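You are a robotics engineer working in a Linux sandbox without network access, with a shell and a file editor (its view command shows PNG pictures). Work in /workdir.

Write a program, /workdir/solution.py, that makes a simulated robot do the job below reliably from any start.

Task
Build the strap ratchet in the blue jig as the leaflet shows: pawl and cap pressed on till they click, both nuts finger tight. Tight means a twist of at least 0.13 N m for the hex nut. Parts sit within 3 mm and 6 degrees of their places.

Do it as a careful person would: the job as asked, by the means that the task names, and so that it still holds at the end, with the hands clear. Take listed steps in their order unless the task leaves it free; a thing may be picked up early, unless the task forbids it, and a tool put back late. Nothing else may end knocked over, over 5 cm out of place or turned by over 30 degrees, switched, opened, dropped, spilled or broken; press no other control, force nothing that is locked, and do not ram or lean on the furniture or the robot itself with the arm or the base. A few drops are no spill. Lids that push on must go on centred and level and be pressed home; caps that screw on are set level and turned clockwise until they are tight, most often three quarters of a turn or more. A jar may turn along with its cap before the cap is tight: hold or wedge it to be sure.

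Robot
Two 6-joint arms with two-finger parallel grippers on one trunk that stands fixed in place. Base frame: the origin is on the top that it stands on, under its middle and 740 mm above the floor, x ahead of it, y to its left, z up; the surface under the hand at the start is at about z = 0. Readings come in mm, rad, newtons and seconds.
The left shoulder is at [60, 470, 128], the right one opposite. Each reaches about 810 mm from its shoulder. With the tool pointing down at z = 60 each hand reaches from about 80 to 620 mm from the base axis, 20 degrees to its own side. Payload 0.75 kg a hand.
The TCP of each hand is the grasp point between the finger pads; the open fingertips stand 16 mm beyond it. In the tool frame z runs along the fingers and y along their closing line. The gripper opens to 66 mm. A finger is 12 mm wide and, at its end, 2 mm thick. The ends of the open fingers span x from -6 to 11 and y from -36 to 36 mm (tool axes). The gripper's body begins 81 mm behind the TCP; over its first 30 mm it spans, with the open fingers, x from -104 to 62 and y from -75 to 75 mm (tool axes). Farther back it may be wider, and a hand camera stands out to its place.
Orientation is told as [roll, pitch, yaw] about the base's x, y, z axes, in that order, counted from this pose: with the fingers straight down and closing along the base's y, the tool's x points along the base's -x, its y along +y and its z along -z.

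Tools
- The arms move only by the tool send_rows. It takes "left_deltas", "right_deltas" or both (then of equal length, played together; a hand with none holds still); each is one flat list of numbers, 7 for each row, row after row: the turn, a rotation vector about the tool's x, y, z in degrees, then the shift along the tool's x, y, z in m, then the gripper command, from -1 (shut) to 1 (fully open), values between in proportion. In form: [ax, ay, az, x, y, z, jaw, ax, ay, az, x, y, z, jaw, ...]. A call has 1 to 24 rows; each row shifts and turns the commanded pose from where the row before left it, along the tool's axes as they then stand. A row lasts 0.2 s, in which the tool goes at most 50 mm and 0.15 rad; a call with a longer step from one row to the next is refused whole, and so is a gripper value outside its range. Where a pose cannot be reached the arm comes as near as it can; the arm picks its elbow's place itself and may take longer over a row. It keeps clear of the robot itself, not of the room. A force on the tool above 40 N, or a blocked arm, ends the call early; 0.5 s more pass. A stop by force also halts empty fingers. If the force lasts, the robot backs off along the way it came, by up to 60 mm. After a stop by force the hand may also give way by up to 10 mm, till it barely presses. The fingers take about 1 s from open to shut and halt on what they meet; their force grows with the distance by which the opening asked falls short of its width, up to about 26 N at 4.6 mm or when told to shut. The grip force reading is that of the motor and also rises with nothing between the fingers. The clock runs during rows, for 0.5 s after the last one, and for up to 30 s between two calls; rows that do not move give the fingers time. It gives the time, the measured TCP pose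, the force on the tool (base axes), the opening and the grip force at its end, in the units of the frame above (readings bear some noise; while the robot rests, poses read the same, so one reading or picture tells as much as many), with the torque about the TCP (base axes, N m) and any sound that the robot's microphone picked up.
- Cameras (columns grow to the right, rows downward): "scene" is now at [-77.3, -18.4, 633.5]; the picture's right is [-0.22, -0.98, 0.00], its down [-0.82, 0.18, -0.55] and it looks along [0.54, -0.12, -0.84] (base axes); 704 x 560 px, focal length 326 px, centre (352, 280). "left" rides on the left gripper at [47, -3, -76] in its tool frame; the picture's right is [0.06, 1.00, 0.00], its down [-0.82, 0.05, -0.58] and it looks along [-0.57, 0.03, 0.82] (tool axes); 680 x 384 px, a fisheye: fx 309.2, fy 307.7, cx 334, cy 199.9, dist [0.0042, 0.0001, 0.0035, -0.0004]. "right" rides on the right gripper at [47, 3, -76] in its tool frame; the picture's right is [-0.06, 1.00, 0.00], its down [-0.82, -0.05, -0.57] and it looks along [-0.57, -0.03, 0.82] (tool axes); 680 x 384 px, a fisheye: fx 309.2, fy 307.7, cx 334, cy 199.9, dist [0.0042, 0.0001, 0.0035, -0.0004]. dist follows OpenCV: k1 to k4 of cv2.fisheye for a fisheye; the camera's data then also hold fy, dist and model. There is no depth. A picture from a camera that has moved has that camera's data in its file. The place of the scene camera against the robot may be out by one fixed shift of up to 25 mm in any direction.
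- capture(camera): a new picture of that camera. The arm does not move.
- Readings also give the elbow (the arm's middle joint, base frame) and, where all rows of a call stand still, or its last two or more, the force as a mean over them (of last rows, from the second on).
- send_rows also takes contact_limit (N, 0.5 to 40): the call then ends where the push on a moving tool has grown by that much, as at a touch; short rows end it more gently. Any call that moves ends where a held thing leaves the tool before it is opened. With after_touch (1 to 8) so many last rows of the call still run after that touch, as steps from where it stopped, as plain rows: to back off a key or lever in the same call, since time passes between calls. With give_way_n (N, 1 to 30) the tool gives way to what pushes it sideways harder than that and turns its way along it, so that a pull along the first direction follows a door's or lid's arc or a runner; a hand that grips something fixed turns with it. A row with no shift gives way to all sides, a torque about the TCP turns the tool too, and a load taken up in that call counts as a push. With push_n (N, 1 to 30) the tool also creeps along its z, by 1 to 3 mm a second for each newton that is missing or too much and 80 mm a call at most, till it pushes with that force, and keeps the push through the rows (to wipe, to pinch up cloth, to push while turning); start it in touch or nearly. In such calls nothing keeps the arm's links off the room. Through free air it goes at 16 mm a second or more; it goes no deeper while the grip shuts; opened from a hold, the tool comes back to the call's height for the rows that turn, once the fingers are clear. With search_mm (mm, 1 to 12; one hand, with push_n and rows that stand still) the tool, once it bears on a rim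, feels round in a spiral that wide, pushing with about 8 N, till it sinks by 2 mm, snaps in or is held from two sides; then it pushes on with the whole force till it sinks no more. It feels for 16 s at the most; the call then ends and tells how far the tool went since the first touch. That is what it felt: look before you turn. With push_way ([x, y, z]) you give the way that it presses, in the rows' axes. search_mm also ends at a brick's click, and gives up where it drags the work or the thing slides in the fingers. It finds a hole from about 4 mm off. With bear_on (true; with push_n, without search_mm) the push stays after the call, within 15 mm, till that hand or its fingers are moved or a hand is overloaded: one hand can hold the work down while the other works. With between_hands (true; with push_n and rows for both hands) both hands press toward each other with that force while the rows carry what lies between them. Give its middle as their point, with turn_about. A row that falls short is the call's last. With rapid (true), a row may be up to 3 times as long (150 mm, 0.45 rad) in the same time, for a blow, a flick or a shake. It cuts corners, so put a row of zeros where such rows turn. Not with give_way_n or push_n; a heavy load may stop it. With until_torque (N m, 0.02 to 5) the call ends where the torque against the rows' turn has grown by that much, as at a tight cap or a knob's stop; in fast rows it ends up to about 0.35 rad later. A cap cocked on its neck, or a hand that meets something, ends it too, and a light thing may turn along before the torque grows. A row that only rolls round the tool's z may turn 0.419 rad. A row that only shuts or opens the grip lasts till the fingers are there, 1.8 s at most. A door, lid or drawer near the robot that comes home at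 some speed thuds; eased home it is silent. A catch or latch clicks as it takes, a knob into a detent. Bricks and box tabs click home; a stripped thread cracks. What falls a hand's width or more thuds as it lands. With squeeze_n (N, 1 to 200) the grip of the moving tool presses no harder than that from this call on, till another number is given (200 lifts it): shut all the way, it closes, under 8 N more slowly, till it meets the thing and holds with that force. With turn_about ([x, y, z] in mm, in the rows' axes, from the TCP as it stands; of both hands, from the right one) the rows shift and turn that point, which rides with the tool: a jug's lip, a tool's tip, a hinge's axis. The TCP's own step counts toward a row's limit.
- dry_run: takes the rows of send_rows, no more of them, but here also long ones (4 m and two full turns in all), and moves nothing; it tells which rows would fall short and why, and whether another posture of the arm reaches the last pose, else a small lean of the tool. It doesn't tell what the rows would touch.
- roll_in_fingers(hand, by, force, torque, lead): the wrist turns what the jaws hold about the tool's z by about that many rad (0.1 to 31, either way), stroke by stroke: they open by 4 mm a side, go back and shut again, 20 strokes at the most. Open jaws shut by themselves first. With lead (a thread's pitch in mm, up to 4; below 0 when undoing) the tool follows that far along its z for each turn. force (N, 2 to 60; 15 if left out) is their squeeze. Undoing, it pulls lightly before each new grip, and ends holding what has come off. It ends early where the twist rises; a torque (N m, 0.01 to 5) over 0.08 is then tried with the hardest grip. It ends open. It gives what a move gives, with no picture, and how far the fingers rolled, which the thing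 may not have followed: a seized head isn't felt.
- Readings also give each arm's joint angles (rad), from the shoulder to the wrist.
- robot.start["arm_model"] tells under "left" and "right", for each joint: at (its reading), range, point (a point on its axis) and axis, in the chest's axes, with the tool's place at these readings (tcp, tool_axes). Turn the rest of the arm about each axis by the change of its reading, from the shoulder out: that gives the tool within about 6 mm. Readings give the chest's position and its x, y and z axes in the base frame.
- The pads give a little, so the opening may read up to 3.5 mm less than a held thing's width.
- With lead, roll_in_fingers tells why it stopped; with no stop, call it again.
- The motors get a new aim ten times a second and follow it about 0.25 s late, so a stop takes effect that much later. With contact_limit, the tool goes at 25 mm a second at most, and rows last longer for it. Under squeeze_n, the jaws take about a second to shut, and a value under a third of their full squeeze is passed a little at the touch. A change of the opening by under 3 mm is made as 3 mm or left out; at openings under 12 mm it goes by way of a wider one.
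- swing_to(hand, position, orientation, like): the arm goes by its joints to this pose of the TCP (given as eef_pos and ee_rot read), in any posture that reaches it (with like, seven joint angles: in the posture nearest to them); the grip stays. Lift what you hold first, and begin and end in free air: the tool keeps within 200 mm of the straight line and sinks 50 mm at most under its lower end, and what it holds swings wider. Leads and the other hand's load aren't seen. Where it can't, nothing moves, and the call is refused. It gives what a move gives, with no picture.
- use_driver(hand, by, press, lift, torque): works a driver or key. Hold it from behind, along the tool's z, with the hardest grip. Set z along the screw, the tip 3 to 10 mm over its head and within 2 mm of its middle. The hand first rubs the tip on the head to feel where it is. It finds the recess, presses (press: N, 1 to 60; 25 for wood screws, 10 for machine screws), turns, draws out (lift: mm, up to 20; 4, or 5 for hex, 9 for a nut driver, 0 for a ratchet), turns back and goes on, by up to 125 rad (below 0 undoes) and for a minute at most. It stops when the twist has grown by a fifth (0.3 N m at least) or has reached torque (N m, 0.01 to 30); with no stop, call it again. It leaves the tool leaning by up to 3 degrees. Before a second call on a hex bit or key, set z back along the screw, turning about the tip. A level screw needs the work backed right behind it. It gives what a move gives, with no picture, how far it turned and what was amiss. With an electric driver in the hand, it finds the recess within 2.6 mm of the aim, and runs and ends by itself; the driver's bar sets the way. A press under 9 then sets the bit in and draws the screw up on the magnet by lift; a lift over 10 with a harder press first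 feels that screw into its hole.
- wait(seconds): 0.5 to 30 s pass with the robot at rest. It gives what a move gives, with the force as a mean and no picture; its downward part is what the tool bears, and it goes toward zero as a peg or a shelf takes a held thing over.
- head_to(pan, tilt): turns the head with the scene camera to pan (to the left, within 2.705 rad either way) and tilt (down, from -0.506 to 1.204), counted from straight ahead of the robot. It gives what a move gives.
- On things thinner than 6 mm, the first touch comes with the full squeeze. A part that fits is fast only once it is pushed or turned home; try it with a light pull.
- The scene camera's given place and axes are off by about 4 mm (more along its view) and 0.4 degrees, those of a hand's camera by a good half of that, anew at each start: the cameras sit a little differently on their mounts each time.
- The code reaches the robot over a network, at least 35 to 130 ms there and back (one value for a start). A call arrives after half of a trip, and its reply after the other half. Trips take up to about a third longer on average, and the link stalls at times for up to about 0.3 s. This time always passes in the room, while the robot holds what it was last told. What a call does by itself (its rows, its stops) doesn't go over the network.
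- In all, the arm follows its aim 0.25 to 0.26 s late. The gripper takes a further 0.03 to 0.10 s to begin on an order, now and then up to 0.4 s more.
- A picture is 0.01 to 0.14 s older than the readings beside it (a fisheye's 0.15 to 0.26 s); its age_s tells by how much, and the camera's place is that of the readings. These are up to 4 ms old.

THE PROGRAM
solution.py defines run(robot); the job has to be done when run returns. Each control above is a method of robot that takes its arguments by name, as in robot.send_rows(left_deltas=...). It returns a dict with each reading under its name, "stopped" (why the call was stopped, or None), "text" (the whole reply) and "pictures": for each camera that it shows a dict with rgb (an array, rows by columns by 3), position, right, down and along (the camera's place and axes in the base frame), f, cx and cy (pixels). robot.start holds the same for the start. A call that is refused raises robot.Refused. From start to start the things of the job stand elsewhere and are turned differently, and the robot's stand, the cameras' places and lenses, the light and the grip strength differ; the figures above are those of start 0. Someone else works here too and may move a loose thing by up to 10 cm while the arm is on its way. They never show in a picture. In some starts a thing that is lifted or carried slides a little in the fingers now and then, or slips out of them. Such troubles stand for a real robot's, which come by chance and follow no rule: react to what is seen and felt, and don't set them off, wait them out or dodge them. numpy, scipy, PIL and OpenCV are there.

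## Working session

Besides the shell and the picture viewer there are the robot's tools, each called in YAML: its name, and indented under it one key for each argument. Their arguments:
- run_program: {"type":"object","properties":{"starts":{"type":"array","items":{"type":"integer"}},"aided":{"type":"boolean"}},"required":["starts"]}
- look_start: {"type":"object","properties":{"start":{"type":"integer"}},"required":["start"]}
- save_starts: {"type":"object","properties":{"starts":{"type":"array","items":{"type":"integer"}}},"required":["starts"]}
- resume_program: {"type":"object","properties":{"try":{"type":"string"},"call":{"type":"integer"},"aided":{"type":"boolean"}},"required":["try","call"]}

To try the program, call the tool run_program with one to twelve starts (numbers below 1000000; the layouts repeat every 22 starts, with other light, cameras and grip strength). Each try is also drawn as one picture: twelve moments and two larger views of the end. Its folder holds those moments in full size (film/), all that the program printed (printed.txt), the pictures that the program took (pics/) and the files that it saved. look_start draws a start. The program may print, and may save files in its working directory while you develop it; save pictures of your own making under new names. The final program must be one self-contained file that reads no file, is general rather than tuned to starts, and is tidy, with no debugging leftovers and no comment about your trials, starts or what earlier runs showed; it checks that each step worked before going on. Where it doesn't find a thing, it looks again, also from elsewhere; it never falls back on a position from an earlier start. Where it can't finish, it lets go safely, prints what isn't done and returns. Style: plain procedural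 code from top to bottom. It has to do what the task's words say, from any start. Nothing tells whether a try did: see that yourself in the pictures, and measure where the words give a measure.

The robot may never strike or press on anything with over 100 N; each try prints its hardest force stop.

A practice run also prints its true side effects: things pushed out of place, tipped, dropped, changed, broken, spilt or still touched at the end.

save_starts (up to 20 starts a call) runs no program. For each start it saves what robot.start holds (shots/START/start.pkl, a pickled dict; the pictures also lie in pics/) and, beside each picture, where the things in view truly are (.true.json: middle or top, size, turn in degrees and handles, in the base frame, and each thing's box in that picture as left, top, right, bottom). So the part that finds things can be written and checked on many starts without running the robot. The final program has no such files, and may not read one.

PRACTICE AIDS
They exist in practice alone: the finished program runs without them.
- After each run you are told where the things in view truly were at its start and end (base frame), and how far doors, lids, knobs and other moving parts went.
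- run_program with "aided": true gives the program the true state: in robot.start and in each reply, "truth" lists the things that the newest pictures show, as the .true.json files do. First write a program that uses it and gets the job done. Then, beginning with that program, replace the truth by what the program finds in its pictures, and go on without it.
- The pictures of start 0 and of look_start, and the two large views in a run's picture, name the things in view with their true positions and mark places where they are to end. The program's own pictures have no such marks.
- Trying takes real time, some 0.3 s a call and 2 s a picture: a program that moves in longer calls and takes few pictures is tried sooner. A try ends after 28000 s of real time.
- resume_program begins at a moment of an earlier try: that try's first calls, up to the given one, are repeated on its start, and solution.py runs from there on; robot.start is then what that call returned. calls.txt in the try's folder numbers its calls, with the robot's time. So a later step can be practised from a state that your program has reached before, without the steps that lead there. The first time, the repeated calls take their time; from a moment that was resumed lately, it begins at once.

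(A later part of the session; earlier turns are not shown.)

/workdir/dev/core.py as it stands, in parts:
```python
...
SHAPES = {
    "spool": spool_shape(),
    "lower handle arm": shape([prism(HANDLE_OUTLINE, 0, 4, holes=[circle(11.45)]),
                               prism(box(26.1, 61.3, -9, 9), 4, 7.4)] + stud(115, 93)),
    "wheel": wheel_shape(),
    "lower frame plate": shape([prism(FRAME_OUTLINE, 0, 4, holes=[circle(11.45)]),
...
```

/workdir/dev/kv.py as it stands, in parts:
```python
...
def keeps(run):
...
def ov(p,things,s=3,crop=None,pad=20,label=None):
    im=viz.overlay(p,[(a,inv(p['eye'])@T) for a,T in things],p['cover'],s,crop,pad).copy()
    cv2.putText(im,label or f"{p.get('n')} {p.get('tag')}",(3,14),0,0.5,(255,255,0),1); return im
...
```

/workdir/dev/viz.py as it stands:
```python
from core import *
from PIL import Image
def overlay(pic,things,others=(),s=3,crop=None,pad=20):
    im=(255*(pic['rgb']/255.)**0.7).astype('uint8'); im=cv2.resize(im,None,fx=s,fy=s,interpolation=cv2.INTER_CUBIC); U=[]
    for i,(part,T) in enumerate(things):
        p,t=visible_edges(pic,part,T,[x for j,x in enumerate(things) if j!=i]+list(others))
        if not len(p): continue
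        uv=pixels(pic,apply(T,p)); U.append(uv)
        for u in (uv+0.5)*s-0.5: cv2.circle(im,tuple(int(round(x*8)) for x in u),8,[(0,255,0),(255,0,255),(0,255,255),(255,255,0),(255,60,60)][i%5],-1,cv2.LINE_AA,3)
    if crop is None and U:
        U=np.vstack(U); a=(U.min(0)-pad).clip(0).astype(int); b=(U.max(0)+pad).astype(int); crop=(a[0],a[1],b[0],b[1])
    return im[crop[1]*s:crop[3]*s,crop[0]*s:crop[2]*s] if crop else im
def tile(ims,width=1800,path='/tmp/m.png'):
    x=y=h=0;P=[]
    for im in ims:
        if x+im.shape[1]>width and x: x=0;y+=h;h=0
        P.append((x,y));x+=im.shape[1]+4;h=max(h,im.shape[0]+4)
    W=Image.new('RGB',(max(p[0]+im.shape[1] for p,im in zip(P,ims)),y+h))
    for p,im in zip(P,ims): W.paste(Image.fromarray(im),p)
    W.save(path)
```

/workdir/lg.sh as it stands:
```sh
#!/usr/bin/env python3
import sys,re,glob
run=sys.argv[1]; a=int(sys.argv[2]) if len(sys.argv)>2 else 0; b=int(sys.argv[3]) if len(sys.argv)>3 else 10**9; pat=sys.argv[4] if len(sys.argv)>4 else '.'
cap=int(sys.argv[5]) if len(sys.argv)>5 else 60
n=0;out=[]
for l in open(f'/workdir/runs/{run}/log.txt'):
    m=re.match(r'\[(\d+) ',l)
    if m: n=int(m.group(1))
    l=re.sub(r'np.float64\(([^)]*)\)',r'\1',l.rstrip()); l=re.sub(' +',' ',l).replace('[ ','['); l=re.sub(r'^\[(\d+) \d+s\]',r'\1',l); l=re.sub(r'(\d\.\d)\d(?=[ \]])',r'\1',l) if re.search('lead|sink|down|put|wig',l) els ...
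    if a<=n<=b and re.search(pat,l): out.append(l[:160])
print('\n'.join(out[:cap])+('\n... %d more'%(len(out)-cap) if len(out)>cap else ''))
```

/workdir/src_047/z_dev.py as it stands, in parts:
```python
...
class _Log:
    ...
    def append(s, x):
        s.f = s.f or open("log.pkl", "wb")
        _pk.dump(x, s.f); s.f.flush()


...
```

run_program:
  starts: [37,38,13,8,9,20,3,50,5,17,21,11]
  aided: true

```text
start 37: the program ran to its end; ended at 843 s after 397 calls; force stops 0; side effects: none; picture: runs/047_start37/film.png
truly, at the start (base frame, mm): slotted spool middle [60.0, -293.0, 49.0], turned -33.0 degrees; lower handle arm middle [366.0, 273.0, 67.0], turned -89.0 degrees; toothed wheel middle [292.0, -335.0, 23.0], turned -80.0 degrees; lower frame plate middle [291.0, 266.0, 59.0], turned -89.0 degrees; spacer sleeve middle [396.0, -32.0, 27.0], turned -131.0 degrees; handle grip middle [93.0, -137.0, 35.0], turned -28.0 degrees; upper frame plate middle [216.0, 265.0, 28.0], turned -89.0 degrees; toothed wheel middle [310.0, -433.0, 23.0], turned -80.0 degrees; upper handle arm middle [141.0, 269.0, 23.0], turned -89.0 degrees; locking pawl middle [413.0, -254.0, 5.0], turned -13.0 degrees; spool cap middle [131.0, -18.0, 7.0], turned 161.0 degrees; hex nut middle [271.0, -238.0, 6.0], turned 129.0 degrees; hex nut middle [22.0, -174.0, 6.0], turned -160.0 degrees; leaflet middle [569.0, 45.0, 133.0], turned -89.0 degrees; plate rest middle [256.0, 269.0, 11.0], turned -89.0 degrees; ratchet parts board middle [303.0, -394.0, 14.0], turned -80.0 degrees
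truly, at the end (base frame, mm): slotted spool middle [300.0, -50.0, 65.0], turned -90.0 degrees; lower handle arm middle [299.0, -104.0, 72.0], turned -90.0 degrees; toothed wheel middle [300.0, -50.0, 32.0], turned -89.0 degrees; lower frame plate middle [312.0, 234.0, 58.0], turned -90.0 degrees; spacer sleeve middle [396.0, -32.0, 27.0], turned -131.0 degrees; handle grip middle [93.0, -137.0, 35.0], turned -28.0 degrees; upper frame plate middle [216.0, 265.0, 28.0], turned -89.0 degrees; toothed wheel middle [310.0, -433.0, 23.0], turned -80.0 degrees; upper handle arm middle [141.0, 269.0, 23.0], turned -89.0 degrees; locking pawl middle [413.0, -254.0, 5.0], turned -13.0 degrees; spool cap middle [131.0, -18.0, 7.0], turned 161.0 degrees; hex nut middle [271.0, -238.0, 6.0], turned 129.0 degrees; hex nut middle [22.0, -174.0, 6.0], turned -160.0 degrees; ratchet parts board middle [303.0, -394.0, 14.0], turned -80.0 degrees; plate rest middle [256.0, 269.0, 11.0], turned -89.0 degrees
rame plate, grip, sleeve, upper frame plate, wheel, upper handle arm, cap, pawl, nut, nut.
[397 843s] end wall 833 cpu 83 rss 211

start 38: the program ran to its end; ended at 1157 s after 593 calls; force stops 1, the hardest at 40 N; side effects: none; picture: runs/047_start38/film.png
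truly, at the start (base frame, mm): slotted spool middle [84.0, -282.0, 49.0], turned 69.0 degrees; lower handle arm middle [293.0, 292.0, 67.0], turned -68.0 degrees; toothed wheel middle [300.0, -290.0, 23.0], turned -90.0 degrees; lower frame plate middle [225.0, 259.0, 59.0], turned -68.0 degrees; spacer sleeve middle [212.0, -386.0, 36.0], turned 51.0 degrees; handle grip middle [145.0, -123.0, 35.0], turned -150.0 degrees; upper frame plate middle [155.0, 231.0, 28.0], turned -68.0 degrees; toothed wheel middle [300.0, -390.0, 23.0], turned -90.0 degrees; upper handle arm middle [83.0, 209.0, 23.0], turned -68.0 degrees; locking pawl middle [473.0, -397.0, 7.0], turned -109.0 degrees; spool cap middle [433.0, -159.0, 7.0], turned -106.0 degrees; hex nut middle [192.0, -23.0, 6.0], turned 27.0 degrees; hex nut middle [345.0, -216.0, 6.0], turned 180.0 degrees; ratchet parts board middle [300.0, -350.0, 14.0], turned -90.0 degrees; plate rest middle [191.0, 249.0, 11.0], turned -68.0 degrees; leaflet middle [599.0, -141.0, 133.0], turned -89.0 degrees
truly, at the end (base frame, mm): slotted spool middle [119.0, -158.0, 49.0], turned 90.0 degrees; lower handle arm middle [128.0, -213.0, 56.0], turned -81.0 degrees; toothed wheel middle [119.0, -158.0, 20.0], turned -87.0 degrees; lower frame plate middle [118.0, -105.0, 51.0], turned -90.0 degrees; spacer sleeve middle [118.0, -54.0, 33.0], turned -127.0 degrees; handle grip middle [138.0, -273.0, 48.0], turned -152.0 degrees; upper frame plate middle [120.0, -111.0, 83.0], turned -91.0 degrees; toothed wheel middle [300.0, -390.0, 23.0], turned -90.0 degrees; upper handle arm middle [83.0, 209.0, 23.0], turned -68.0 degrees; locking pawl middle [473.0, -397.0, 7.0], turned -109.0 degrees; spool cap middle [433.0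, -159.0, 7.0], turned -106.0 degrees; hex nut middle [192.0, -23.0, 6.0], turned 27.0 degrees; hex nut middle [345.0, -216.0, 6.0], turned 180.0 degrees; ratchet parts board middle [300.0, -350.0, 14.0], turned -90.0 degrees; plate rest middle [191.0, 249.0, 11.0], turned -68.0 degrees
 frame plate. Not done: upper frame plate, wheel, upper handle arm, cap, pawl, nut, nut.
[593 1157s] end wall 1217 cpu 97 rss 262

start 13: the program ran to its end; ended at 1239 s after 728 calls; force stops 0; side effects: none; picture: runs/047_start13/film.png
truly, at the start (base frame, mm): slotted spool middle [152.0, -15.0, 49.0], turned -168.0 degrees; lower handle arm middle [464.0, 324.0, 67.0], turned -85.0 degrees; toothed wheel middle [357.0, -159.0, 23.0], turned -83.0 degrees; lower frame plate middle [389.0, 313.0, 59.0], turned -85.0 degrees; handle grip middle [125.0, -200.0, 35.0], turned 48.0 degrees; upper frame plate middle [315.0, 307.0, 28.0], turned -85.0 degrees; toothed wheel middle [369.0, -259.0, 23.0], turned -83.0 degrees; upper handle arm middle [239.0, 306.0, 23.0], turned -85.0 degrees; locking pawl middle [244.0, 4.0, 7.0], turned -50.0 degrees; spool cap middle [120.0, -345.0, 7.0], turned 20.0 degrees; hex nut middle [554.0, -212.0, 6.0], turned 48.0 degrees; hex nut middle [466.0, 27.0, 6.0], turned -159.0 degrees; ratchet parts board middle [364.0, -219.0, 14.0], turned -83.0 degrees; plate rest middle [354.0, 313.0, 11.0], turned -85.0 degrees; leaflet middle [627.0, 72.0, 133.0], turned -89.0 degrees
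truly, at the end (base frame, mm): slotted spool middle [349.0, 50.0, 65.0], turned -85.0 degrees; lower handle arm middle [349.0, -6.0, 72.0], turned -90.0 degrees; toothed wheel middle [349.0, 50.0, 32.0], turned -89.0 degrees; lower frame plate middle [350.0, 97.0, 72.0], turned -91.0 degrees; spacer sleeve middle [352.0, 150.0, 65.0], turned -125.0 degrees; handle grip middle [348.0, -65.0, 65.0], turned 65.0 degrees; upper frame plate middle [350.0, 97.0, 99.0], turned -92.0 degrees; toothed wheel middle [349.0, 50.0, 98.0], turned -90.0 degrees; upper handle arm middle [349.0, -6.0, 102.0], turned -91.0 degrees; locking pawl middle [352.0, 94.0, 103.0], turned -93.0 degrees; spool cap middle [349.0, 50.0, 112.0], turned -141.0 degrees; hex nut middle [349.0, -66.0, 110.0], turned 17.0 degrees; hex nut middle [351.0, 150.0, 103.0], turned -150.0 degrees; plate rest middle [354.0, 313.0, 11.0], turned -85.0 degrees; ratchet parts board middle [364.0, -219.0, 14.0], turned -83.0 degrees
riction 0.0 [0.   0.37 0.43] w 18.4
[722 1225s] checkpoint built13
The ratchet is built.
[728 1239s] end wall 1659 cpu 93 rss 240

start 8: the program ran to its end; ended at 1561 s after 832 calls; force stops 0; side effects: none; picture: runs/047_start8/film.png
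truly, at the start (base frame, mm): slotted spool middle [249.0, -157.0, 49.0], turned -173.0 degrees; lower handle arm middle [400.0, 207.0, 67.0], turned -94.0 degrees; toothed wheel middle [374.0, -372.0, 23.0], turned -79.0 degrees; lower frame plate middle [325.0, 207.0, 59.0], turned -94.0 degrees; spacer sleeve middle [220.0, -86.0, 27.0], turned -81.0 degrees; handle grip middle [445.0, -569.0, 14.0], turned 14.0 degrees; upper frame plate middle [250.0, 213.0, 28.0], turned -94.0 degrees; toothed wheel middle [393.0, -470.0, 23.0], turned -79.0 degrees; upper handle arm middle [176.0, 224.0, 23.0], turned -94.0 degrees; locking pawl middle [42.0, -273.0, 7.0], turned -12.0 degrees; spool cap middle [458.0, -145.0, 7.0], turned 40.0 degrees; hex nut middle [472.0, -73.0, 6.0], turned -64.0 degrees; hex nut middle [247.0, -341.0, 11.0], turned -133.0 degrees; ratchet parts board middle [385.0, -431.0, 14.0], turned -79.0 degrees; plate rest middle [290.0, 213.0, 11.0], turned -94.0 degrees; leaflet middle [632.0, -63.0, 133.0], turned -87.0 degrees
truly, at the end (base frame, mm): slotted spool middle [350.0, -100.0, 65.0], turned -95.0 degrees; lower handle arm middle [350.0, -154.0, 72.0], turned -90.0 degrees; toothed wheel middle [349.0, -100.0, 32.0], turned -91.0 degrees; lower frame plate middle [350.0, -52.0, 72.0], turned -91.0 degrees; spacer sleeve middle [352.0, 1.0, 65.0], turned -65.0 degrees; handle grip middle [350.0, -214.0, 65.0], turned -132.0 degrees; upper frame plate middle [351.0, -52.0, 99.0], turned -91.0 degrees; toothed wheel middle [349.0, -99.0, 98.0], turned -91.0 degrees; upper handle arm middle [350.0, -154.0, 102.0], turned -90.0 degrees; locking pawl middle [352.0, -55.0, 103.0], turned -93.0 degrees; spool cap middle [350.0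, -99.0, 112.0], turned 76.0 degrees; hex nut middle [351.0, 1.0, 103.0], turned 14.0 degrees; hex nut middle [350.0, -214.0, 110.0], turned -178.0 degrees; ratchet parts board middle [385.0, -431.0, 14.0], turned -79.0 degrees; plate rest middle [290.0, 213.0, 11.0], turned -94.0 degrees
 0.01 [0.   0.23 0.33 0.44] w 18.1
[825 1546s] checkpoint built13
The ratchet is built.
[832 1561s] end wall 1994 cpu 152 rss 260

start 9: the program ran to its end; ended at 2801 s after 1799 calls; force stops 1, the hardest at 48 N; side effects: none; picture: runs/047_start9/film.png
truly, at the start (base frame, mm): slotted spool middle [539.0, -345.0, 49.0], turned -111.0 degrees; lower handle arm middle [422.0, 292.0, 67.0], turned -70.0 degrees; toothed wheel middle [350.0, -240.0, 23.0], turned -90.0 degrees; lower frame plate middle [353.0, 262.0, 59.0], turned -70.0 degrees; spacer sleeve middle [453.0, -141.0, 27.0], turned -99.0 degrees; handle grip middle [117.0, -341.0, 35.0], turned -94.0 degrees; upper frame plate middle [282.0, 237.0, 28.0], turned -70.0 degrees; toothed wheel middle [350.0, -340.0, 23.0], turned -90.0 degrees; upper handle arm middle [210.0, 216.0, 23.0], turned -70.0 degrees; locking pawl middle [231.0, -39.0, 7.0], turned -32.0 degrees; spool cap middle [226.0, -467.0, 7.0], turned -59.0 degrees; hex nut middle [114.0, -172.0, 6.0], turned 70.0 degrees; hex nut middle [179.0, 74.0, 6.0], turned -93.0 degrees; plate rest middle [319.0, 253.0, 11.0], turned -70.0 degrees; ratchet parts board middle [350.0, -300.0, 14.0], turned -90.0 degrees; leaflet middle [627.0, -16.0, 133.0], turned -86.0 degrees
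truly, at the end (base frame, mm): slotted spool middle [350.0, 0.0, 65.0], turned -91.0 degrees; lower handle arm middle [351.0, -55.0, 72.0], turned -90.0 degrees; toothed wheel middle [350.0, 0.0, 32.0], turned -89.0 degrees; lower frame plate middle [350.0, 47.0, 72.0], turned -91.0 degrees; spacer sleeve middle [351.0, 100.0, 65.0], turned -83.0 degrees; handle grip middle [351.0, -114.0, 65.0], turned -2.0 degrees; upper frame plate middle [351.0, 47.0, 99.0], turned -91.0 degrees; toothed wheel middle [350.0, 0.0, 98.0], turned -91.0 degrees; upper handle arm middle [351.0, -55.0, 102.0], turned -89.0 degrees; locking pawl middle [231.0, -39.0, 7.0], turned -32.0 degrees; spool cap middle [123.0, -47.0, 7.0], turned 64.0 degrees; hex nut middle [114.0, -172.0, 6.0], turned 70.0 degrees; hex nut middle [179.0, 74.0, 6.0], turned -93.0 degrees; ratchet parts board middle [350.0, -300.0, 14.0], turned -90.0 degrees; plate rest middle [319.0, 253.0, 11.0], turned -70.0 degrees
 0.8]
[1791 2783s]    sink [ 7.36 -5.9   9.51 -0.79 -0.78 -0.41] pull [-2.9  7.3 -3.1]
[1799 2801s] end wall 5951 cpu 164 rss 209

start 20: the program ran to its end; ended at 1737 s after 955 calls; force stops 0; side effects: none; picture: runs/047_start20/film.png
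truly, at the start (base frame, mm): slotted spool middle [70.0, -105.0, 49.0], turned -63.0 degrees; lower handle arm middle [457.0, 336.0, 67.0], turned -82.0 degrees; toothed wheel middle [365.0, -237.0, 23.0], turned -91.0 degrees; lower frame plate middle [384.0, 320.0, 59.0], turned -82.0 degrees; spacer sleeve middle [453.0, 92.0, 27.0], turned 158.0 degrees; handle grip middle [525.0, -154.0, 35.0], turned 67.0 degrees; upper frame plate middle [309.0, 310.0, 28.0], turned -82.0 degrees; toothed wheel middle [363.0, -337.0, 23.0], turned -91.0 degrees; upper handle arm middle [234.0, 305.0, 23.0], turned -82.0 degrees; locking pawl middle [469.0, -27.0, 7.0], turned 85.0 degrees; spool cap middle [231.0, -19.0, 7.0], turned -55.0 degrees; hex nut middle [417.0, -224.0, 15.0], turned 146.0 degrees; hex nut middle [589.0, -262.0, 6.0], turned 100.0 degrees; ratchet parts board middle [363.0, -297.0, 14.0], turned -91.0 degrees; plate rest middle [349.0, 318.0, 11.0], turned -82.0 degrees; leaflet middle [660.0, 83.0, 133.0], turned -91.0 degrees
truly, at the end (base frame, mm): slotted spool middle [349.0, 0.0, 65.0], turned -86.0 degrees; lower handle arm middle [350.0, -56.0, 72.0], turned -90.0 degrees; lower frame plate middle [350.0, 46.0, 72.0], turned -92.0 degrees; spacer sleeve middle [352.0, 100.0, 65.0], turned -58.0 degrees; handle grip middle [351.0, -115.0, 65.0], turned -164.0 degrees; upper frame plate middle [350.0, 47.0, 100.0], turned -92.0 degrees; toothed wheel middle [349.0, 0.0, 98.0], turned -90.0 degrees; upper handle arm middle [350.0, -56.0, 102.0], turned -89.0 degrees; locking pawl middle [352.0, 44.0, 103.0], turned -92.0 degrees; spool cap middle [349.0, 0.0, 112.0], turned -47.0 degrees; hex nut middle [350.0, -116.0, 110.0], turned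 118.0 degrees; hex nut middle [351.0, 99.0, 103.0], turned -150.0 degrees; plate rest middle [349.0, 318.0, 11.0], turned -82.0 degrees; ratchet parts board middle [363.0, -297.0, 14.0], turned -91.0 degrees
tion -0.01 [0.   0.45 0.5 ] w 18.4
[949 1724s] checkpoint built13
The ratchet is built.
[955 1737s] end wall 2178 cpu 154 rss 262

start 3: the program ran to its end; ended at 1522 s after 883 calls; force stops 0; side effects: none; picture: runs/047_start3/film.png
truly, at the start (base frame, mm): slotted spool middle [130.0, 1.0, 49.0], turned -146.0 degrees; lower handle arm middle [425.0, 333.0, 67.0], turned -104.0 degrees; toothed wheel middle [370.0, -101.0, 23.0], turned -79.0 degrees; lower frame plate middle [351.0, 345.0, 59.0], turned -104.0 degrees; spacer sleeve middle [411.0, 1.0, 27.0], turned -45.0 degrees; handle grip middle [136.0, -180.0, 35.0], turned -111.0 degrees; upper frame plate middle [278.0, 363.0, 28.0], turned -104.0 degrees; toothed wheel middle [389.0, -199.0, 23.0], turned -79.0 degrees; upper handle arm middle [206.0, 387.0, 23.0], turned -104.0 degrees; locking pawl middle [230.0, 101.0, 7.0], turned 165.0 degrees; spool cap middle [195.0, -39.0, 7.0], turned -63.0 degrees; hex nut middle [486.0, 100.0, 6.0], turned 62.0 degrees; hex nut middle [295.0, -395.0, 6.0], turned 9.0 degrees; plate rest middle [317.0, 357.0, 11.0], turned -104.0 degrees; ratchet parts board middle [381.0, -160.0, 14.0], turned -79.0 degrees; leaflet middle [663.0, 12.0, 133.0], turned -90.0 degrees
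truly, at the end (base frame, mm): slotted spool middle [350.0, 99.0, 65.0], turned -91.0 degrees; lower handle arm middle [350.0, 44.0, 72.0], turned -90.0 degrees; toothed wheel middle [349.0, 100.0, 98.0], turned -92.0 degrees; lower frame plate middle [350.0, 146.0, 72.0], turned -91.0 degrees; spacer sleeve middle [352.0, 199.0, 65.0], turned 172.0 degrees; handle grip middle [350.0, -15.0, 65.0], turned -166.0 degrees; upper frame plate middle [350.0, 146.0, 99.0], turned -92.0 degrees; upper handle arm middle [350.0, 45.0, 102.0], turned -90.0 degrees; locking pawl middle [352.0, 144.0, 103.0], turned -90.0 degrees; spool cap middle [350.0, 99.0, 112.0], turned -43.0 degrees; hex nut middle [351.0, 199.0, 102.0], turned 30.0 degrees; hex nut middle [350.0, -16.0, 110.0], turned 19.0 degrees; plate rest middle [317.0, 357.0, 11.0], turned -104.0 degrees
ction 0.01 [0.   0.39 0.45] w 18.2
[877 1509s] checkpoint built13
The ratchet is built.
[883 1522s] end wall 1906 cpu 167 rss 262

start 50: the program ran to its end; ended at 3194 s after 1747 calls; force stops 0; side effects: none; picture: runs/047_start50/film.png
truly, at the start (base frame, mm): slotted spool middle [456.0, 52.0, 49.0], turned -102.0 degrees; lower handle arm middle [425.0, 354.0, 67.0], turned -64.0 degrees; toothed wheel middle [338.0, -257.0, 23.0], turned -88.0 degrees; lower frame plate middle [360.0, 317.0, 59.0], turned -64.0 degrees; spacer sleeve middle [267.0, 11.0, 27.0], turned -15.0 degrees; handle grip middle [446.0, -81.0, 35.0], turned -153.0 degrees; upper frame plate middle [292.0, 285.0, 28.0], turned -64.0 degrees; toothed wheel middle [341.0, -357.0, 23.0], turned -88.0 degrees; upper handle arm middle [222.0, 257.0, 23.0], turned -64.0 degrees; locking pawl middle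 [71.0, -59.0, 7.0], turned 79.0 degrees; spool cap middle [587.0, -297.0, 7.0], turned 40.0 degrees; hex nut middle [485.0, -139.0, 6.0], turned -56.0 degrees; hex nut middle [518.0, -378.0, 6.0], turned -154.0 degrees; ratchet parts board middle [340.0, -317.0, 14.0], turned -88.0 degrees; plate rest middle [327.0, 305.0, 11.0], turned -64.0 degrees; leaflet middle [633.0, -22.0, 133.0], turned -91.0 degrees
truly, at the end (base frame, mm): slotted spool middle [350.0, 0.0, 65.0], turned -94.0 degrees; lower handle arm middle [350.0, -54.0, 72.0], turned -89.0 degrees; toothed wheel middle [350.0, 0.0, 32.0], turned -89.0 degrees; lower frame plate middle [350.0, 47.0, 72.0], turned -91.0 degrees; spacer sleeve middle [351.0, 100.0, 65.0], turned -89.0 degrees; handle grip middle [351.0, -114.0, 65.0], turned 79.0 degrees; upper frame plate middle [350.0, 47.0, 99.0], turned -91.0 degrees; toothed wheel middle [349.0, 0.0, 98.0], turned -92.0 degrees; upper handle arm middle [351.0, -55.0, 102.0], turned -89.0 degrees; locking pawl middle [71.0, -59.0, 7.0], turned 79.0 degrees; spool cap middle [169.0, 101.0, 7.0], turned -35.0 degrees; hex nut middle [485.0, -140.0, 6.0], turned -56.0 degrees; hex nut middle [518.0, -378.0, 6.0], turned -154.0 degrees; ratchet parts board middle [340.0, -317.0, 14.0], turned -88.0 degrees; plate rest middle [327.0, 305.0, 11.0], turned -64.0 degrees
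[1739 3177s]    sink [  2.87 -10.35   6.45  -0.51   0.13   0.53] pull [-7.5  6.3 -4.9]
[1747 3194s] end wall 6271 cpu 202 rss 296

start 5: the program ran to its end; ended at 1272 s after 542 calls; force stops 0; side effects: none; picture: runs/047_start5/film.png
truly, at the start (base frame, mm): slotted spool middle [167.0, 63.0, 49.0], turned -83.0 degrees; lower handle arm middle [436.0, 432.0, 67.0], turned -67.0 degrees; toothed wheel middle [356.0, -157.0, 23.0], turned -88.0 degrees; lower frame plate middle [369.0, 398.0, 59.0], turned -67.0 degrees; spacer sleeve middle [258.0, 95.0, 27.0], turned -77.0 degrees; handle grip middle [484.0, -65.0, 35.0], turned -43.0 degrees; upper frame plate middle [300.0, 368.0, 28.0], turned -67.0 degrees; toothed wheel middle [360.0, -257.0, 23.0], turned -88.0 degrees; upper handle arm middle [229.0, 343.0, 23.0], turned -67.0 degrees; locking pawl middle [100.0, -131.0, 7.0], turned -166.0 degrees; spool cap middle [454.0, 1.0, 7.0], turned 107.0 degrees; hex nut middle [243.0, 46.0, 6.0], turned 62.0 degrees; hex nut middle [609.0, -213.0, 6.0], turned -1.0 degrees; ratchet parts board middle [358.0, -217.0, 14.0], turned -88.0 degrees; plate rest middle [336.0, 387.0, 11.0], turned -67.0 degrees; leaflet middle [652.0, 38.0, 133.0], turned -92.0 degrees
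truly, at the end (base frame, mm): slotted spool middle [350.0, 99.0, 65.0], turned -90.0 degrees; lower handle arm middle [351.0, 44.0, 72.0], turned -90.0 degrees; toothed wheel middle [351.0, 99.0, 32.0], turned -91.0 degrees; lower frame plate middle [351.0, 146.0, 72.0], turned -90.0 degrees; spacer sleeve middle [258.0, 95.0, 27.0], turned -77.0 degrees; handle grip middle [540.0, -129.0, 14.0], turned -2.0 degrees; upper frame plate middle [300.0, 368.0, 28.0], turned -67.0 degrees; toothed wheel middle [360.0, -257.0, 23.0], turned -88.0 degrees; upper handle arm middle [229.0, 343.0, 23.0], turned -67.0 degrees; locking pawl middle [100.0, -131.0, 7.0], turned -166.0 degrees; spool cap middle [454.0, 1.0, 7.0], turned 107.0 degrees; hex nut middle [243.0, 46.0, 6.0], turned 62.0 degrees; hex nut middle [609.0, -213.0, 6.0], turned -1.0 degrees; plate rest middle [336.0, 387.0, 11.0], turned -67.0 degrees; ratchet parts board middle [358.0, -217.0, 14.0], turned -87.0 degrees
ot done: grip, sleeve, upper frame plate, wheel, upper handle arm, cap, pawl, nut, nut.
[542 1272s] end wall 1301 cpu 256 rss 288

start 17: the program ran to its end; ended at 1342 s after 764 calls; force stops 0; side effects: none; picture: runs/047_start17/film.png
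truly, at the start (base frame, mm): slotted spool middle [438.0, -43.0, 49.0], turned -127.0 degrees; lower handle arm middle [404.0, 322.0, 67.0], turned -81.0 degrees; toothed wheel middle [350.0, -240.0, 23.0], turned -90.0 degrees; lower frame plate middle [331.0, 306.0, 59.0], turned -81.0 degrees; spacer sleeve middle [260.0, 35.0, 27.0], turned 105.0 degrees; handle grip middle [177.0, -396.0, 35.0], turned -3.0 degrees; upper frame plate middle [257.0, 295.0, 28.0], turned -81.0 degrees; toothed wheel middle [350.0, -340.0, 23.0], turned -90.0 degrees; upper handle arm middle [182.0, 289.0, 23.0], turned -81.0 degrees; locking pawl middle [563.0, -358.0, 7.0], turned 120.0 degrees; spool cap middle [176.0, -323.0, 7.0], turned -126.0 degrees; hex nut middle [265.0, -264.0, 15.0], turned -56.0 degrees; hex nut middle [451.0, 8.0, 6.0], turned 116.0 degrees; plate rest middle [296.0, 304.0, 11.0], turned -81.0 degrees; ratchet parts board middle [350.0, -300.0, 14.0], turned -90.0 degrees; leaflet middle [630.0, -64.0, 133.0], turned -90.0 degrees
truly, at the end (base frame, mm): slotted spool middle [349.0, 0.0, 65.0], turned -88.0 degrees; lower handle arm middle [350.0, -56.0, 72.0], turned -89.0 degrees; toothed wheel middle [349.0, -1.0, 32.0], turned -89.0 degrees; lower frame plate middle [350.0, 46.0, 72.0], turned -91.0 degrees; spacer sleeve middle [352.0, 99.0, 65.0], turned 68.0 degrees; handle grip middle [351.0, -115.0, 65.0], turned 47.0 degrees; upper frame plate middle [350.0, 46.0, 99.0], turned -92.0 degrees; toothed wheel middle [349.0, -1.0, 98.0], turned -89.0 degrees; upper handle arm middle [350.0, -56.0, 102.0], turned -89.0 degrees; locking pawl middle [352.0, 44.0, 103.0], turned -91.0 degrees; spool cap middle [349.0, 0.0, 112.0], turned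 94.0 degrees; hex nut middle [351.0, -116.0, 110.0], turned -59.0 degrees; hex nut middle [351.0, 99.0, 102.0], turned 153.0 degrees; plate rest middle [296.0, 303.0, 11.0], turned -81.0 degrees; ratchet parts board middle [350.0, -300.0, 14.0], turned -90.0 degrees
ction 0.06 [0.   0.32 0.35] w 18.4
[758 1328s] checkpoint built13
The ratchet is built.
[764 1342s] end wall 1804 cpu 106 rss 262

start 21: the program ran to its end; ended at 1009 s after 455 calls; force stops 0; side effects: none; picture: runs/047_start21/film.png
truly, at the start (base frame, mm): slotted spool middle [268.0, -78.0, 49.0], turned 161.0 degrees; lower handle arm middle [443.0, 325.0, 67.0], turned -97.0 degrees; toothed wheel middle [350.0, -140.0, 23.0], turned -90.0 degrees; lower frame plate middle [368.0, 329.0, 59.0], turned -97.0 degrees; spacer sleeve middle [446.0, 56.0, 27.0], turned 88.0 degrees; handle grip middle [630.0, -300.0, 35.0], turned 53.0 degrees; upper frame plate middle [294.0, 338.0, 28.0], turned -97.0 degrees; toothed wheel middle [350.0, -240.0, 23.0], turned -90.0 degrees; upper handle arm middle [220.0, 353.0, 23.0], turned -97.0 degrees; locking pawl middle [187.0, -244.0, 7.0], turned -168.0 degrees; spool cap middle [176.0, -361.0, 7.0], turned -48.0 degrees; hex nut middle [503.0, -1.0, 6.0], turned -146.0 degrees; hex nut middle [249.0, 25.0, 6.0], turned 57.0 degrees; ratchet parts board middle [350.0, -200.0, 14.0], turned -90.0 degrees; plate rest middle [334.0, 336.0, 11.0], turned -97.0 degrees; leaflet middle [650.0, 189.0, 133.0], turned -87.0 degrees
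truly, at the end (base frame, mm): slotted spool middle [350.0, 99.0, 65.0], turned 92.0 degrees; lower handle arm middle [351.0, 44.0, 72.0], turned -90.0 degrees; toothed wheel middle [350.0, -140.0, 23.0], turned -90.0 degrees; lower frame plate middle [350.0, 147.0, 72.0], turned -90.0 degrees; spacer sleeve middle [446.0, 56.0, 27.0], turned 88.0 degrees; handle grip middle [616.0, -228.0, 14.0], turned 11.0 degrees; upper frame plate middle [294.0, 338.0, 28.0], turned -97.0 degrees; toothed wheel middle [351.0, 99.0, 32.0], turned -90.0 degrees; upper handle arm middle [220.0, 353.0, 23.0], turned -97.0 degrees; locking pawl middle [187.0, -244.0, 7.0], turned -168.0 degrees; spool cap middle [176.0, -361.0, 7.0], turned -48.0 degrees; hex nut middle [503.0, -1.0, 6.0], turned -146.0 degrees; hex nut middle [249.0, 25.0, 6.0], turned 57.0 degrees; plate rest middle [334.0, 336.0, 11.0], turned -97.0 degrees
ot done: grip, sleeve, upper frame plate, wheel, upper handle arm, cap, pawl, nut, nut.
[455 1009s] end wall 1137 cpu 245 rss 262

start 11: the program ran to its end; ended at 1375 s after 803 calls; force stops 0; side effects: none; picture: runs/047_start11/film.png
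truly, at the start (base frame, mm): slotted spool middle [96.0, -335.0, 49.0], turned -24.0 degrees; lower handle arm middle [423.0, 243.0, 67.0], turned -98.0 degrees; toothed wheel middle [350.0, -240.0, 23.0], turned -90.0 degrees; lower frame plate middle [348.0, 248.0, 59.0], turned -98.0 degrees; spacer sleeve middle [474.0, -124.0, 27.0], turned -12.0 degrees; handle grip middle [462.0, -45.0, 35.0], turned -13.0 degrees; upper frame plate middle [273.0, 258.0, 28.0], turned -98.0 degrees; toothed wheel middle [350.0, -340.0, 23.0], turned -90.0 degrees; upper handle arm middle [200.0, 274.0, 23.0], turned -98.0 degrees; locking pawl middle [581.0, -282.0, 7.0], turned 178.0 degrees; spool cap middle [232.0, -458.0, 7.0], turned -127.0 degrees; hex nut middle [89.0, -131.0, 6.0], turned 4.0 degrees; hex nut middle [369.0, -470.0, 6.0], turned 159.0 degrees; ratchet parts board middle [350.0, -300.0, 14.0], turned -90.0 degrees; plate rest middle [313.0, 256.0, 11.0], turned -98.0 degrees; leaflet middle [646.0, 54.0, 133.0], turned -96.0 degrees
truly, at the end (base frame, mm): slotted spool middle [349.0, 0.0, 65.0], turned -88.0 degrees; lower handle arm middle [350.0, -55.0, 72.0], turned -89.0 degrees; toothed wheel middle [349.0, 0.0, 32.0], turned -89.0 degrees; lower frame plate middle [350.0, 47.0, 72.0], turned -91.0 degrees; spacer sleeve middle [351.0, 101.0, 65.0], turned -7.0 degrees; handle grip middle [352.0, -115.0, 65.0], turned 153.0 degrees; upper frame plate middle [350.0, 47.0, 99.0], turned -91.0 degrees; toothed wheel middle [349.0, 0.0, 98.0], turned -92.0 degrees; upper handle arm middle [350.0, -55.0, 102.0], turned -89.0 degrees; locking pawl middle [352.0, 44.0, 103.0], turned -87.0 degrees; spool cap middle [349.0, 0.0, 112.0], turned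 134.0 degrees; hex nut middle [351.0, -115.0, 110.0], turned -58.0 degrees; hex nut middle [351.0, 100.0, 102.0], turned -149.0 degrees; ratchet parts board middle [350.0, -300.0, 14.0], turned -90.0 degrees; plate rest middle [313.0, 255.0, 11.0], turned -98.0 degrees
ction 0.02 [0.   0.4  0.44] w 18.3
[797 1362s] checkpoint built13
The ratchet is built.
[803 1375s] end wall 1731 cpu 118 rss 265
```

```bash
cd /workdir
echo ---38; ./lg.sh 047_start38 440 600 'DROP|TROUBLE|=====|put |built|MISPL|closed|SLID|!!|Stopped|seen|hint|KNOWN|held' 50; echo ---37; ./lg.sh 047_start37 270 400 'DROP|TROUBLE|=====|put |built|MISPL|closed|SLID|!!|Stopped|seen|hint|KNOWN|sweep' 30
```

```text
---38
441 held found 0.98 [-0.04 0.14 0.46 -0.18 -0.16 -0.45] w 36.0 rounds 0
441 checkpoint held6
443 held found 0.96 [-0.03 -0. 0.03 -0.02 -0.11 -0.01] w 36.0 rounds 0
445 held found 0.95 [0.01 -0. 0.01 -0.01 -0.03 -0. ] w 36.0 rounds 0
452 held found 0.95 [-0.09 0.02 -0.46 -0.2 3.33 0.12] w 36.0 rounds 0
458 held found 0.98 [-0.43 0.03 -1. 0.24 8.42 0.22] w 36.0 rounds 1
458 put 0 [1.3 0.2 -3.9 0.4 -12.6 -0.1] pull [-0.4 -0.4 -3.6]
 !! 459 send_rows stopped in row 6 (left hand): the force on the tool passed its limit at 40 N (the readings are from after the stop); the commanded pose is now
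459 TROUBLE the left arm was stopped on its way
464 held found 0.86 [-0.83 0.03 -2.97 1.36 5.63 -0.02] w 36.0 rounds 1
465 TROUBLE the upper frame plate slipped out of the fingers
479 sweep 3 unseen 7 missing ['upper frame plate']
530 sweep 19 unseen 184 missing ['upper frame plate']
587 sweep 22 unseen 180 missing ['upper frame plate']
Stopped: not found: upper frame plate. Not done: upper frame plate, wheel, upper handle arm, cap, pawl, nut, nut.
---37
277 sweep 3 unseen 2 missing ['lower frame plate']
330 sweep 20 unseen 204 missing ['lower frame plate']
391 sweep 22 unseen 196 missing ['lower frame plate']
Stopped: not found: lower frame plate. Not done: lower frame plate, grip, sleeve, upper frame plate, wheel, upper handle arm, cap, pawl, nut, nut.
```

```bash
cd /workdir && echo ---9; ./lg.sh 047_start9 560 760 'DROP|TROUBLE|=====|put |built|MISPL|closed|SLID|!!|Stopped|seen|hint|KNOWN|held' 36; echo ---5;  ./lg.sh 047_start5 280 760 'DROP|TROUBLE|=====|MISPL|closed|SLID|!!|Stopped|seen|hint|KNOWN' 24; echo ---21;  ./lg.sh 047_start21 250 760 'DROP|TROUBLE|=====|MISPL|closed|SLID|!!|Stopped|seen|hint|KNOWN' 20
```

```text
---9
563 held found 0.91 [0.04 0.04 -0.05 0.03 0.3 0.09] w 29.7 rounds 0
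571 KNOWN [(array([198., -99., 9.]), 0)] []
571 ===== cap stops 0 right from [198. -99. 9.] tilt 0 lean 20 turn 15 to [350. 2. 105.] [1.01 0.67 1.09 0.02 1.04 -0.04]
573 seen cap found 0.98 tilt 0 [0.67 -0.78 0.28 0. -0. 6.45]
579 closed 29.7 short -1.3
581 held found 0.94 [0.78 0.31 0.39 -0.21 -0.27 0.35] w 29.7 rounds 0
581 checkpoint held9
583 held found 0.94 [-0. 0.01 -0.03 -0.05 0.09 -0.04] w 29.7 rounds 0
585 held found 0.90 [-0.02 -0. 0.1 0.03 -0.24 -0.07] w 29.7 rounds 0
596 held found 0.89 [0.05 0.02 -0.3 0.05 -0.32 -0.18] w 29.7 rounds 0
596 put 0 [1.4 1.6 10.2 1.3 0.7 0.6] pull [-5.5 -0.8 -2.9]
609 held found 0.91 [-0. 0. -0.03 0.17 -1.64 -0.42] w 29.7 rounds 0
609 put 1 [-0.4 1.2 10.1 1.4 0.1 0.7] pull [-5.1 -0.8 -3.2]
622 held found 0.89 [-0.05 0.05 -0.03 0.17 -1.63 -0.51] w 29.7 rounds 0
622 put 2 [-0.3 0.9 9.7 1.2 -0.1 0.6] pull [-4.2 -1.3 -2.9]
636 held found 0.98 [0.04 0.01 -0.25 0.28 -0.72 1. ] w 29.7 rounds 1
636 put 3 [2.3 1.1 9.9 1.4 0.5 -0.8] pull [-4.2 -1.4 -2.9]
649 held found 0.88 [-0.02 0.01 -0.25 0.21 -0.57 -0.36] w 29.7 rounds 0
649 put 4 [1.0 3.3 9.8 1.3 0.5 0.4 ] pull [-4.6 -1. -2.8]
661 held found 0.89 [-0.06 0.04 -0.28 0.19 -1.31 -0.46] w 30.0 rounds 0
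661 put 5 [0.5 0.1 9.5 0.7 -0.2 0.5] pull [-3. -2. -3.2]
661 TROUBLE the cap does not go onto its seat
666 held found 0.91 [0.04 -0. -0.14 0.1 0.02 -0.23] w 30.0 rounds 0
674 KNOWN [(array([198., -98., 9.]), 0)] []
674 ===== cap stops 0 right from [198. -98. 9.] tilt 0 lean 20 turn 15 to [350. 2. 105.] [1.01 0.67 1.09 0.02 1.04 -0.04]
676 seen cap found 0.97 tilt 0 [0.28 -0.19 0.57 0. -0. 9.97]
676 KNOWN [(array([198., -98., 10.]), 0)] []
676 ===== cap stops 0 right from [198. -98. 10.] tilt 0 lean 20 turn -15 to [350. 2. 105.] [1.01 0.67 1.09 0.02 1.04 -0.04]
678 seen cap found 0.90 tilt 0 [0.29 0.58 0.22 -0. -0. -0.44]
684 closed 29.7 short -2.8
686 held found 0.96 [0.62 0.28 0.24 -0.36 0.26 0.24] w 29.7 rounds 0
686 checkpoint held9
688 held found 0.94 [-0.01 -0.01 0.03 -0.1 -0.18 -0.21] w 29.7 rounds 0
690 held found 0.90 [-0.04 -0.02 0.07 -0.06 0.01 -0.21] w 29.7 rounds 0
702 held found 0.94 [-0.06 0.05 -0.15 0.29 -1.04 -0.57] w 29.7 rounds 0
702 put 0 [1.6 0.4 9.8 1.0 -0.4 0.8] pull [-3.8 -1.3 -2.7]
... 11 more
---5
294 ===== grip stops 0 right from [485. -64. 33.] tilt 0 lean 20 turn 45 to [350. -15. 29.] [1. 0.69 1.26 0.03 0.84 -0.07]
299 seen grip found 0.97 tilt 0 [0.55 0.4 0.21 0. -0. 9.28]
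299 ===== grip stops 0 right from [486. -63. 34.] tilt 0 lean 20 turn 30 to [350. -15. 29.] [1. 0.69 1.26 0.03 0.84 -0.07]
301 seen grip found 0.95 tilt 0 [-0.22 -0.14 0.05 -0. -0. 2.1 ]
305 closed 26.8 short -1.7
309 DROP grip [461.89 -51.4 201.37]
309 TROUBLE dropped
323 sweep 4 unseen 14 missing ['grip']
325 hint grip 0.95 [543.61 -127.55 13.18] near 1.00/90 1.00/90 1.00/90 1.00/90 1.00/90 1.00/90 1.00/90 1.00/90
325 KNOWN [(array([542., -127., 11.]), 90)] [([540.0, -129.0, 14.0], 90)]
325 TROUBLE no hand can get at the grip
340 sweep 3 unseen 14 missing ['grip']
343 hint grip 1.00 [542.9 -127.01 11.36] near 1.00/90 1.00/90 1.00/90 1.00/90 1.00/90 1.00/90 1.00/90 1.00/90
343 KNOWN [(array([542., -127., 12.]), 90)] [([540.0, -129.0, 14.0], 90)]
343 TROUBLE no hand can get at the grip
354 sweep 3 unseen 16 missing ['grip']
357 hint grip 1.00 [542.36 -126.7 11.89] near 1.00/90 1.00/90 1.00/90 1.00/90 1.00/90 1.00/90 1.00/90 1.00/90
357 KNOWN [(array([542., -127., 12.]), 90)] [([540.0, -129.0, 14.0], 90)]
357 TROUBLE no hand can get at the grip
369 sweep 3 unseen 16 missing ['grip']
373 hint grip 0.86 [543.59 -126.92 12.53] near 1.00/90 1.00/90 1.00/90 1.00/90 1.00/90 1.00/90 1.00/90 1.00/90
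373 KNOWN [(array([542., -127., 11.]), 90)] [([540.0, -129.0, 14.0], 90)]
373 TROUBLE no hand can get at the grip
386 sweep 3 unseen 17 missing ['grip']
... 36 more
---21
266 ===== grip stops 0 right from [640. -294. 33.] tilt 0 lean 30 turn 15 to [355. -8. 30.] [0.99 0.64 1.4 0.05 0.59 -0.09]
270 seen grip found 0.95 tilt 0 [-3.04 0.88 3.68 -0. -0. 0.35]
274 closed 26.9 short -1.5
278 DROP grip [623.57 -262.86 198.94]
278 TROUBLE dropped
287 sweep 2 unseen 2 missing ['grip']
289 hint grip 1.00 [624.84 -222.33 13.14] near 1.00/90 1.00/90 1.00/90 1.00/90 1.00/90 1.00/90 1.00/90 1.00/90
289 KNOWN [(array([623., -222., 14.]), 90)] [([616.0, -228.0, 14.0], 90)]
289 TROUBLE no hand can get at the grip
297 sweep 2 unseen 2 missing ['grip']
299 hint grip 0.88 [624.3 -221.65 12.39] near 1.00/90 1.00/90 1.00/90 1.00/90 1.00/90 1.00/90 1.00/90 1.00/90
299 KNOWN [(array([623., -222., 14.]), 90)] [([616.0, -228.0, 14.0], 90)]
299 TROUBLE no hand can get at the grip
307 sweep 2 unseen 2 missing ['grip']
309 hint grip 0.84 [623.63 -221.05 11.71] near 1.00/90 1.00/90 1.00/90 1.00/90 1.00/90 1.00/90 1.00/90 1.00/90
309 KNOWN [(array([623., -222., 14.]), 90)] [([616.0, -228.0, 14.0], 90)]
309 TROUBLE no hand can get at the grip
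319 sweep 3 unseen 1 missing ['grip']
321 hint grip 1.00 [623.8 -222.13 13.68] near 1.00/90 1.00/90 1.00/90 1.00/90 1.00/90 1.00/90 1.00/90 1.00/90
321 KNOWN [(array([623., -222., 14.]), 90)] [([616.0, -228.0, 14.0], 90)]
... 38 more
```

```bash
cd /workdir && ./lg.sh 047_start38 428 466 '.' 50 | cut -c1-150; cd dev; cat > t_v1.py <<'EOF'
from kv import *
ims=[]
K=keeps('047_start38')
for p in K:
    if p['n'] in (445,452,458,464) and p['tag'].startswith('hand'):
        ims.append(ov(p,[(SHAPES[p['name']],p['T'])],1,(0,0,680,384)))
viz.tile(ims,1400)
EOF
python3 t_v1.py
```

```text
430 jig found 0.64 [-0.42 0.68 0.6 0. 0. 0.26]
430 built sleeve [0.75 0.79 0.83 0.79] [-0.87 1.68 0.88 0.83 -0.08 19.51]
430 paint 0.7147505422993492
430 checkpoint built6
430 ===== upper frame plate stops 0 left from [159. 231. 28.] tilt 0 lean 10 turn 180 to [306. -50. 92.] [-1.06 0.76 0.98 -0.09 1.26 0.52]
435 seen upper frame plate found 0.96 tilt 0 [-2.05 1.66 1.81 -0. 0. -0.17]
436 down [0.3 0.2 7.1] lag 1.6
437 down [-0.1 0.4 1.7] lag 1.3
438 down [-0.1 0.9 -0.5] lag 0.7
439 closed 36.0 short -0.6
441 held found 0.98 [-0.04 0.14 0.46 -0.18 -0.16 -0.45] w 36.0 rounds 0
441 checkpoint held6
443 held found 0.96 [-0.03 -0. 0.03 -0.02 -0.11 -0.01] w 36.0 rounds 0
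445 held found 0.95 [0.01 -0. 0.01 -0.01 -0.03 -0. ] w 36.0 rounds 0
445 jig found 0.79 [0.83 -0.31 -0.61 0. 0. -0.05]
445 mate found 0.00 [-0. 0. -0. 0. -0. -0.]
446 lead 28 [0.8 0.3 26.7 0.1 -0.7 -0.2] pull [1. -1.9 5. ]
447 lead 25 [0.3 0.0 23.0 0.3 -0.7 -0.0] pull [0.9 -2.2 6.9]
448 lead 21 [0.5 -0.2 20.0 0.4 -1.1 -0.0] pull [0.7 -2.7 7.2]
449 lead 18 [-0.2 -0.2 19.7 0.4 -0.8 -0. ] pull [0.5 -2.6 5.2]
450 lead 17 [-0.0 0.0 15.8 0.6 -1.2 -0.0] pull [0.6 -2.5 6.5]
451 lead 13 [0.2 0.2 12.6 0.9 -1.5 -0.0] pull [0.8 -2.8 7.2]
452 held found 0.95 [-0.09 0.02 -0.46 -0.2 3.33 0.12] w 36.0 rounds 0
453 sink [-0.0 0.0 10.0 0.5 -4.7 -0.1] pull [0.5 -2.3 3.6]
454 sink [-0.3 -0. 6.4 0.4 -4.7 -0.1] pull [0.5 -2. 3.2]
455 sink [-0.8 -0.3 3.0 0.4 -4.6 -0.1] pull [0.1 -1.5 2.7]
456 sink [-1.4 -0.5 1.9 0.3 -4.4 -0.3] pull [-0.1 -1. -0.1]
457 sink [-2.1 -0.7 1.9 0.2 -4.1 -0.3 ] pull [-0.4 -0.4 -3.6]
458 held found 0.98 [-0.43 0.03 -1. 0.24 8.42 0.22] w 36.0 rounds 1
458 jig found 0.76 [3.37 0.46 -0.49 0. 0. -0.55]
458 mate found 0.00 [-0. 0. -0. -0. -0. -0.]
458 put 0 [1.3 0.2 -3.9 0.4 -12.6 -0.1] pull [-0.4 -0.4 -3.6]
 !! 459 send_rows stopped in row 6 (left hand): the force on the tool passed its limit at 40 N (the readings are from after the stop); the commanded p
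459 TROUBLE the left arm was stopped on its way
464 held found 0.86 [-0.83 0.03 -2.97 1.36 5.63 -0.02] w 36.0 rounds 1
465 TROUBLE the upper frame plate slipped out of the fingers
```

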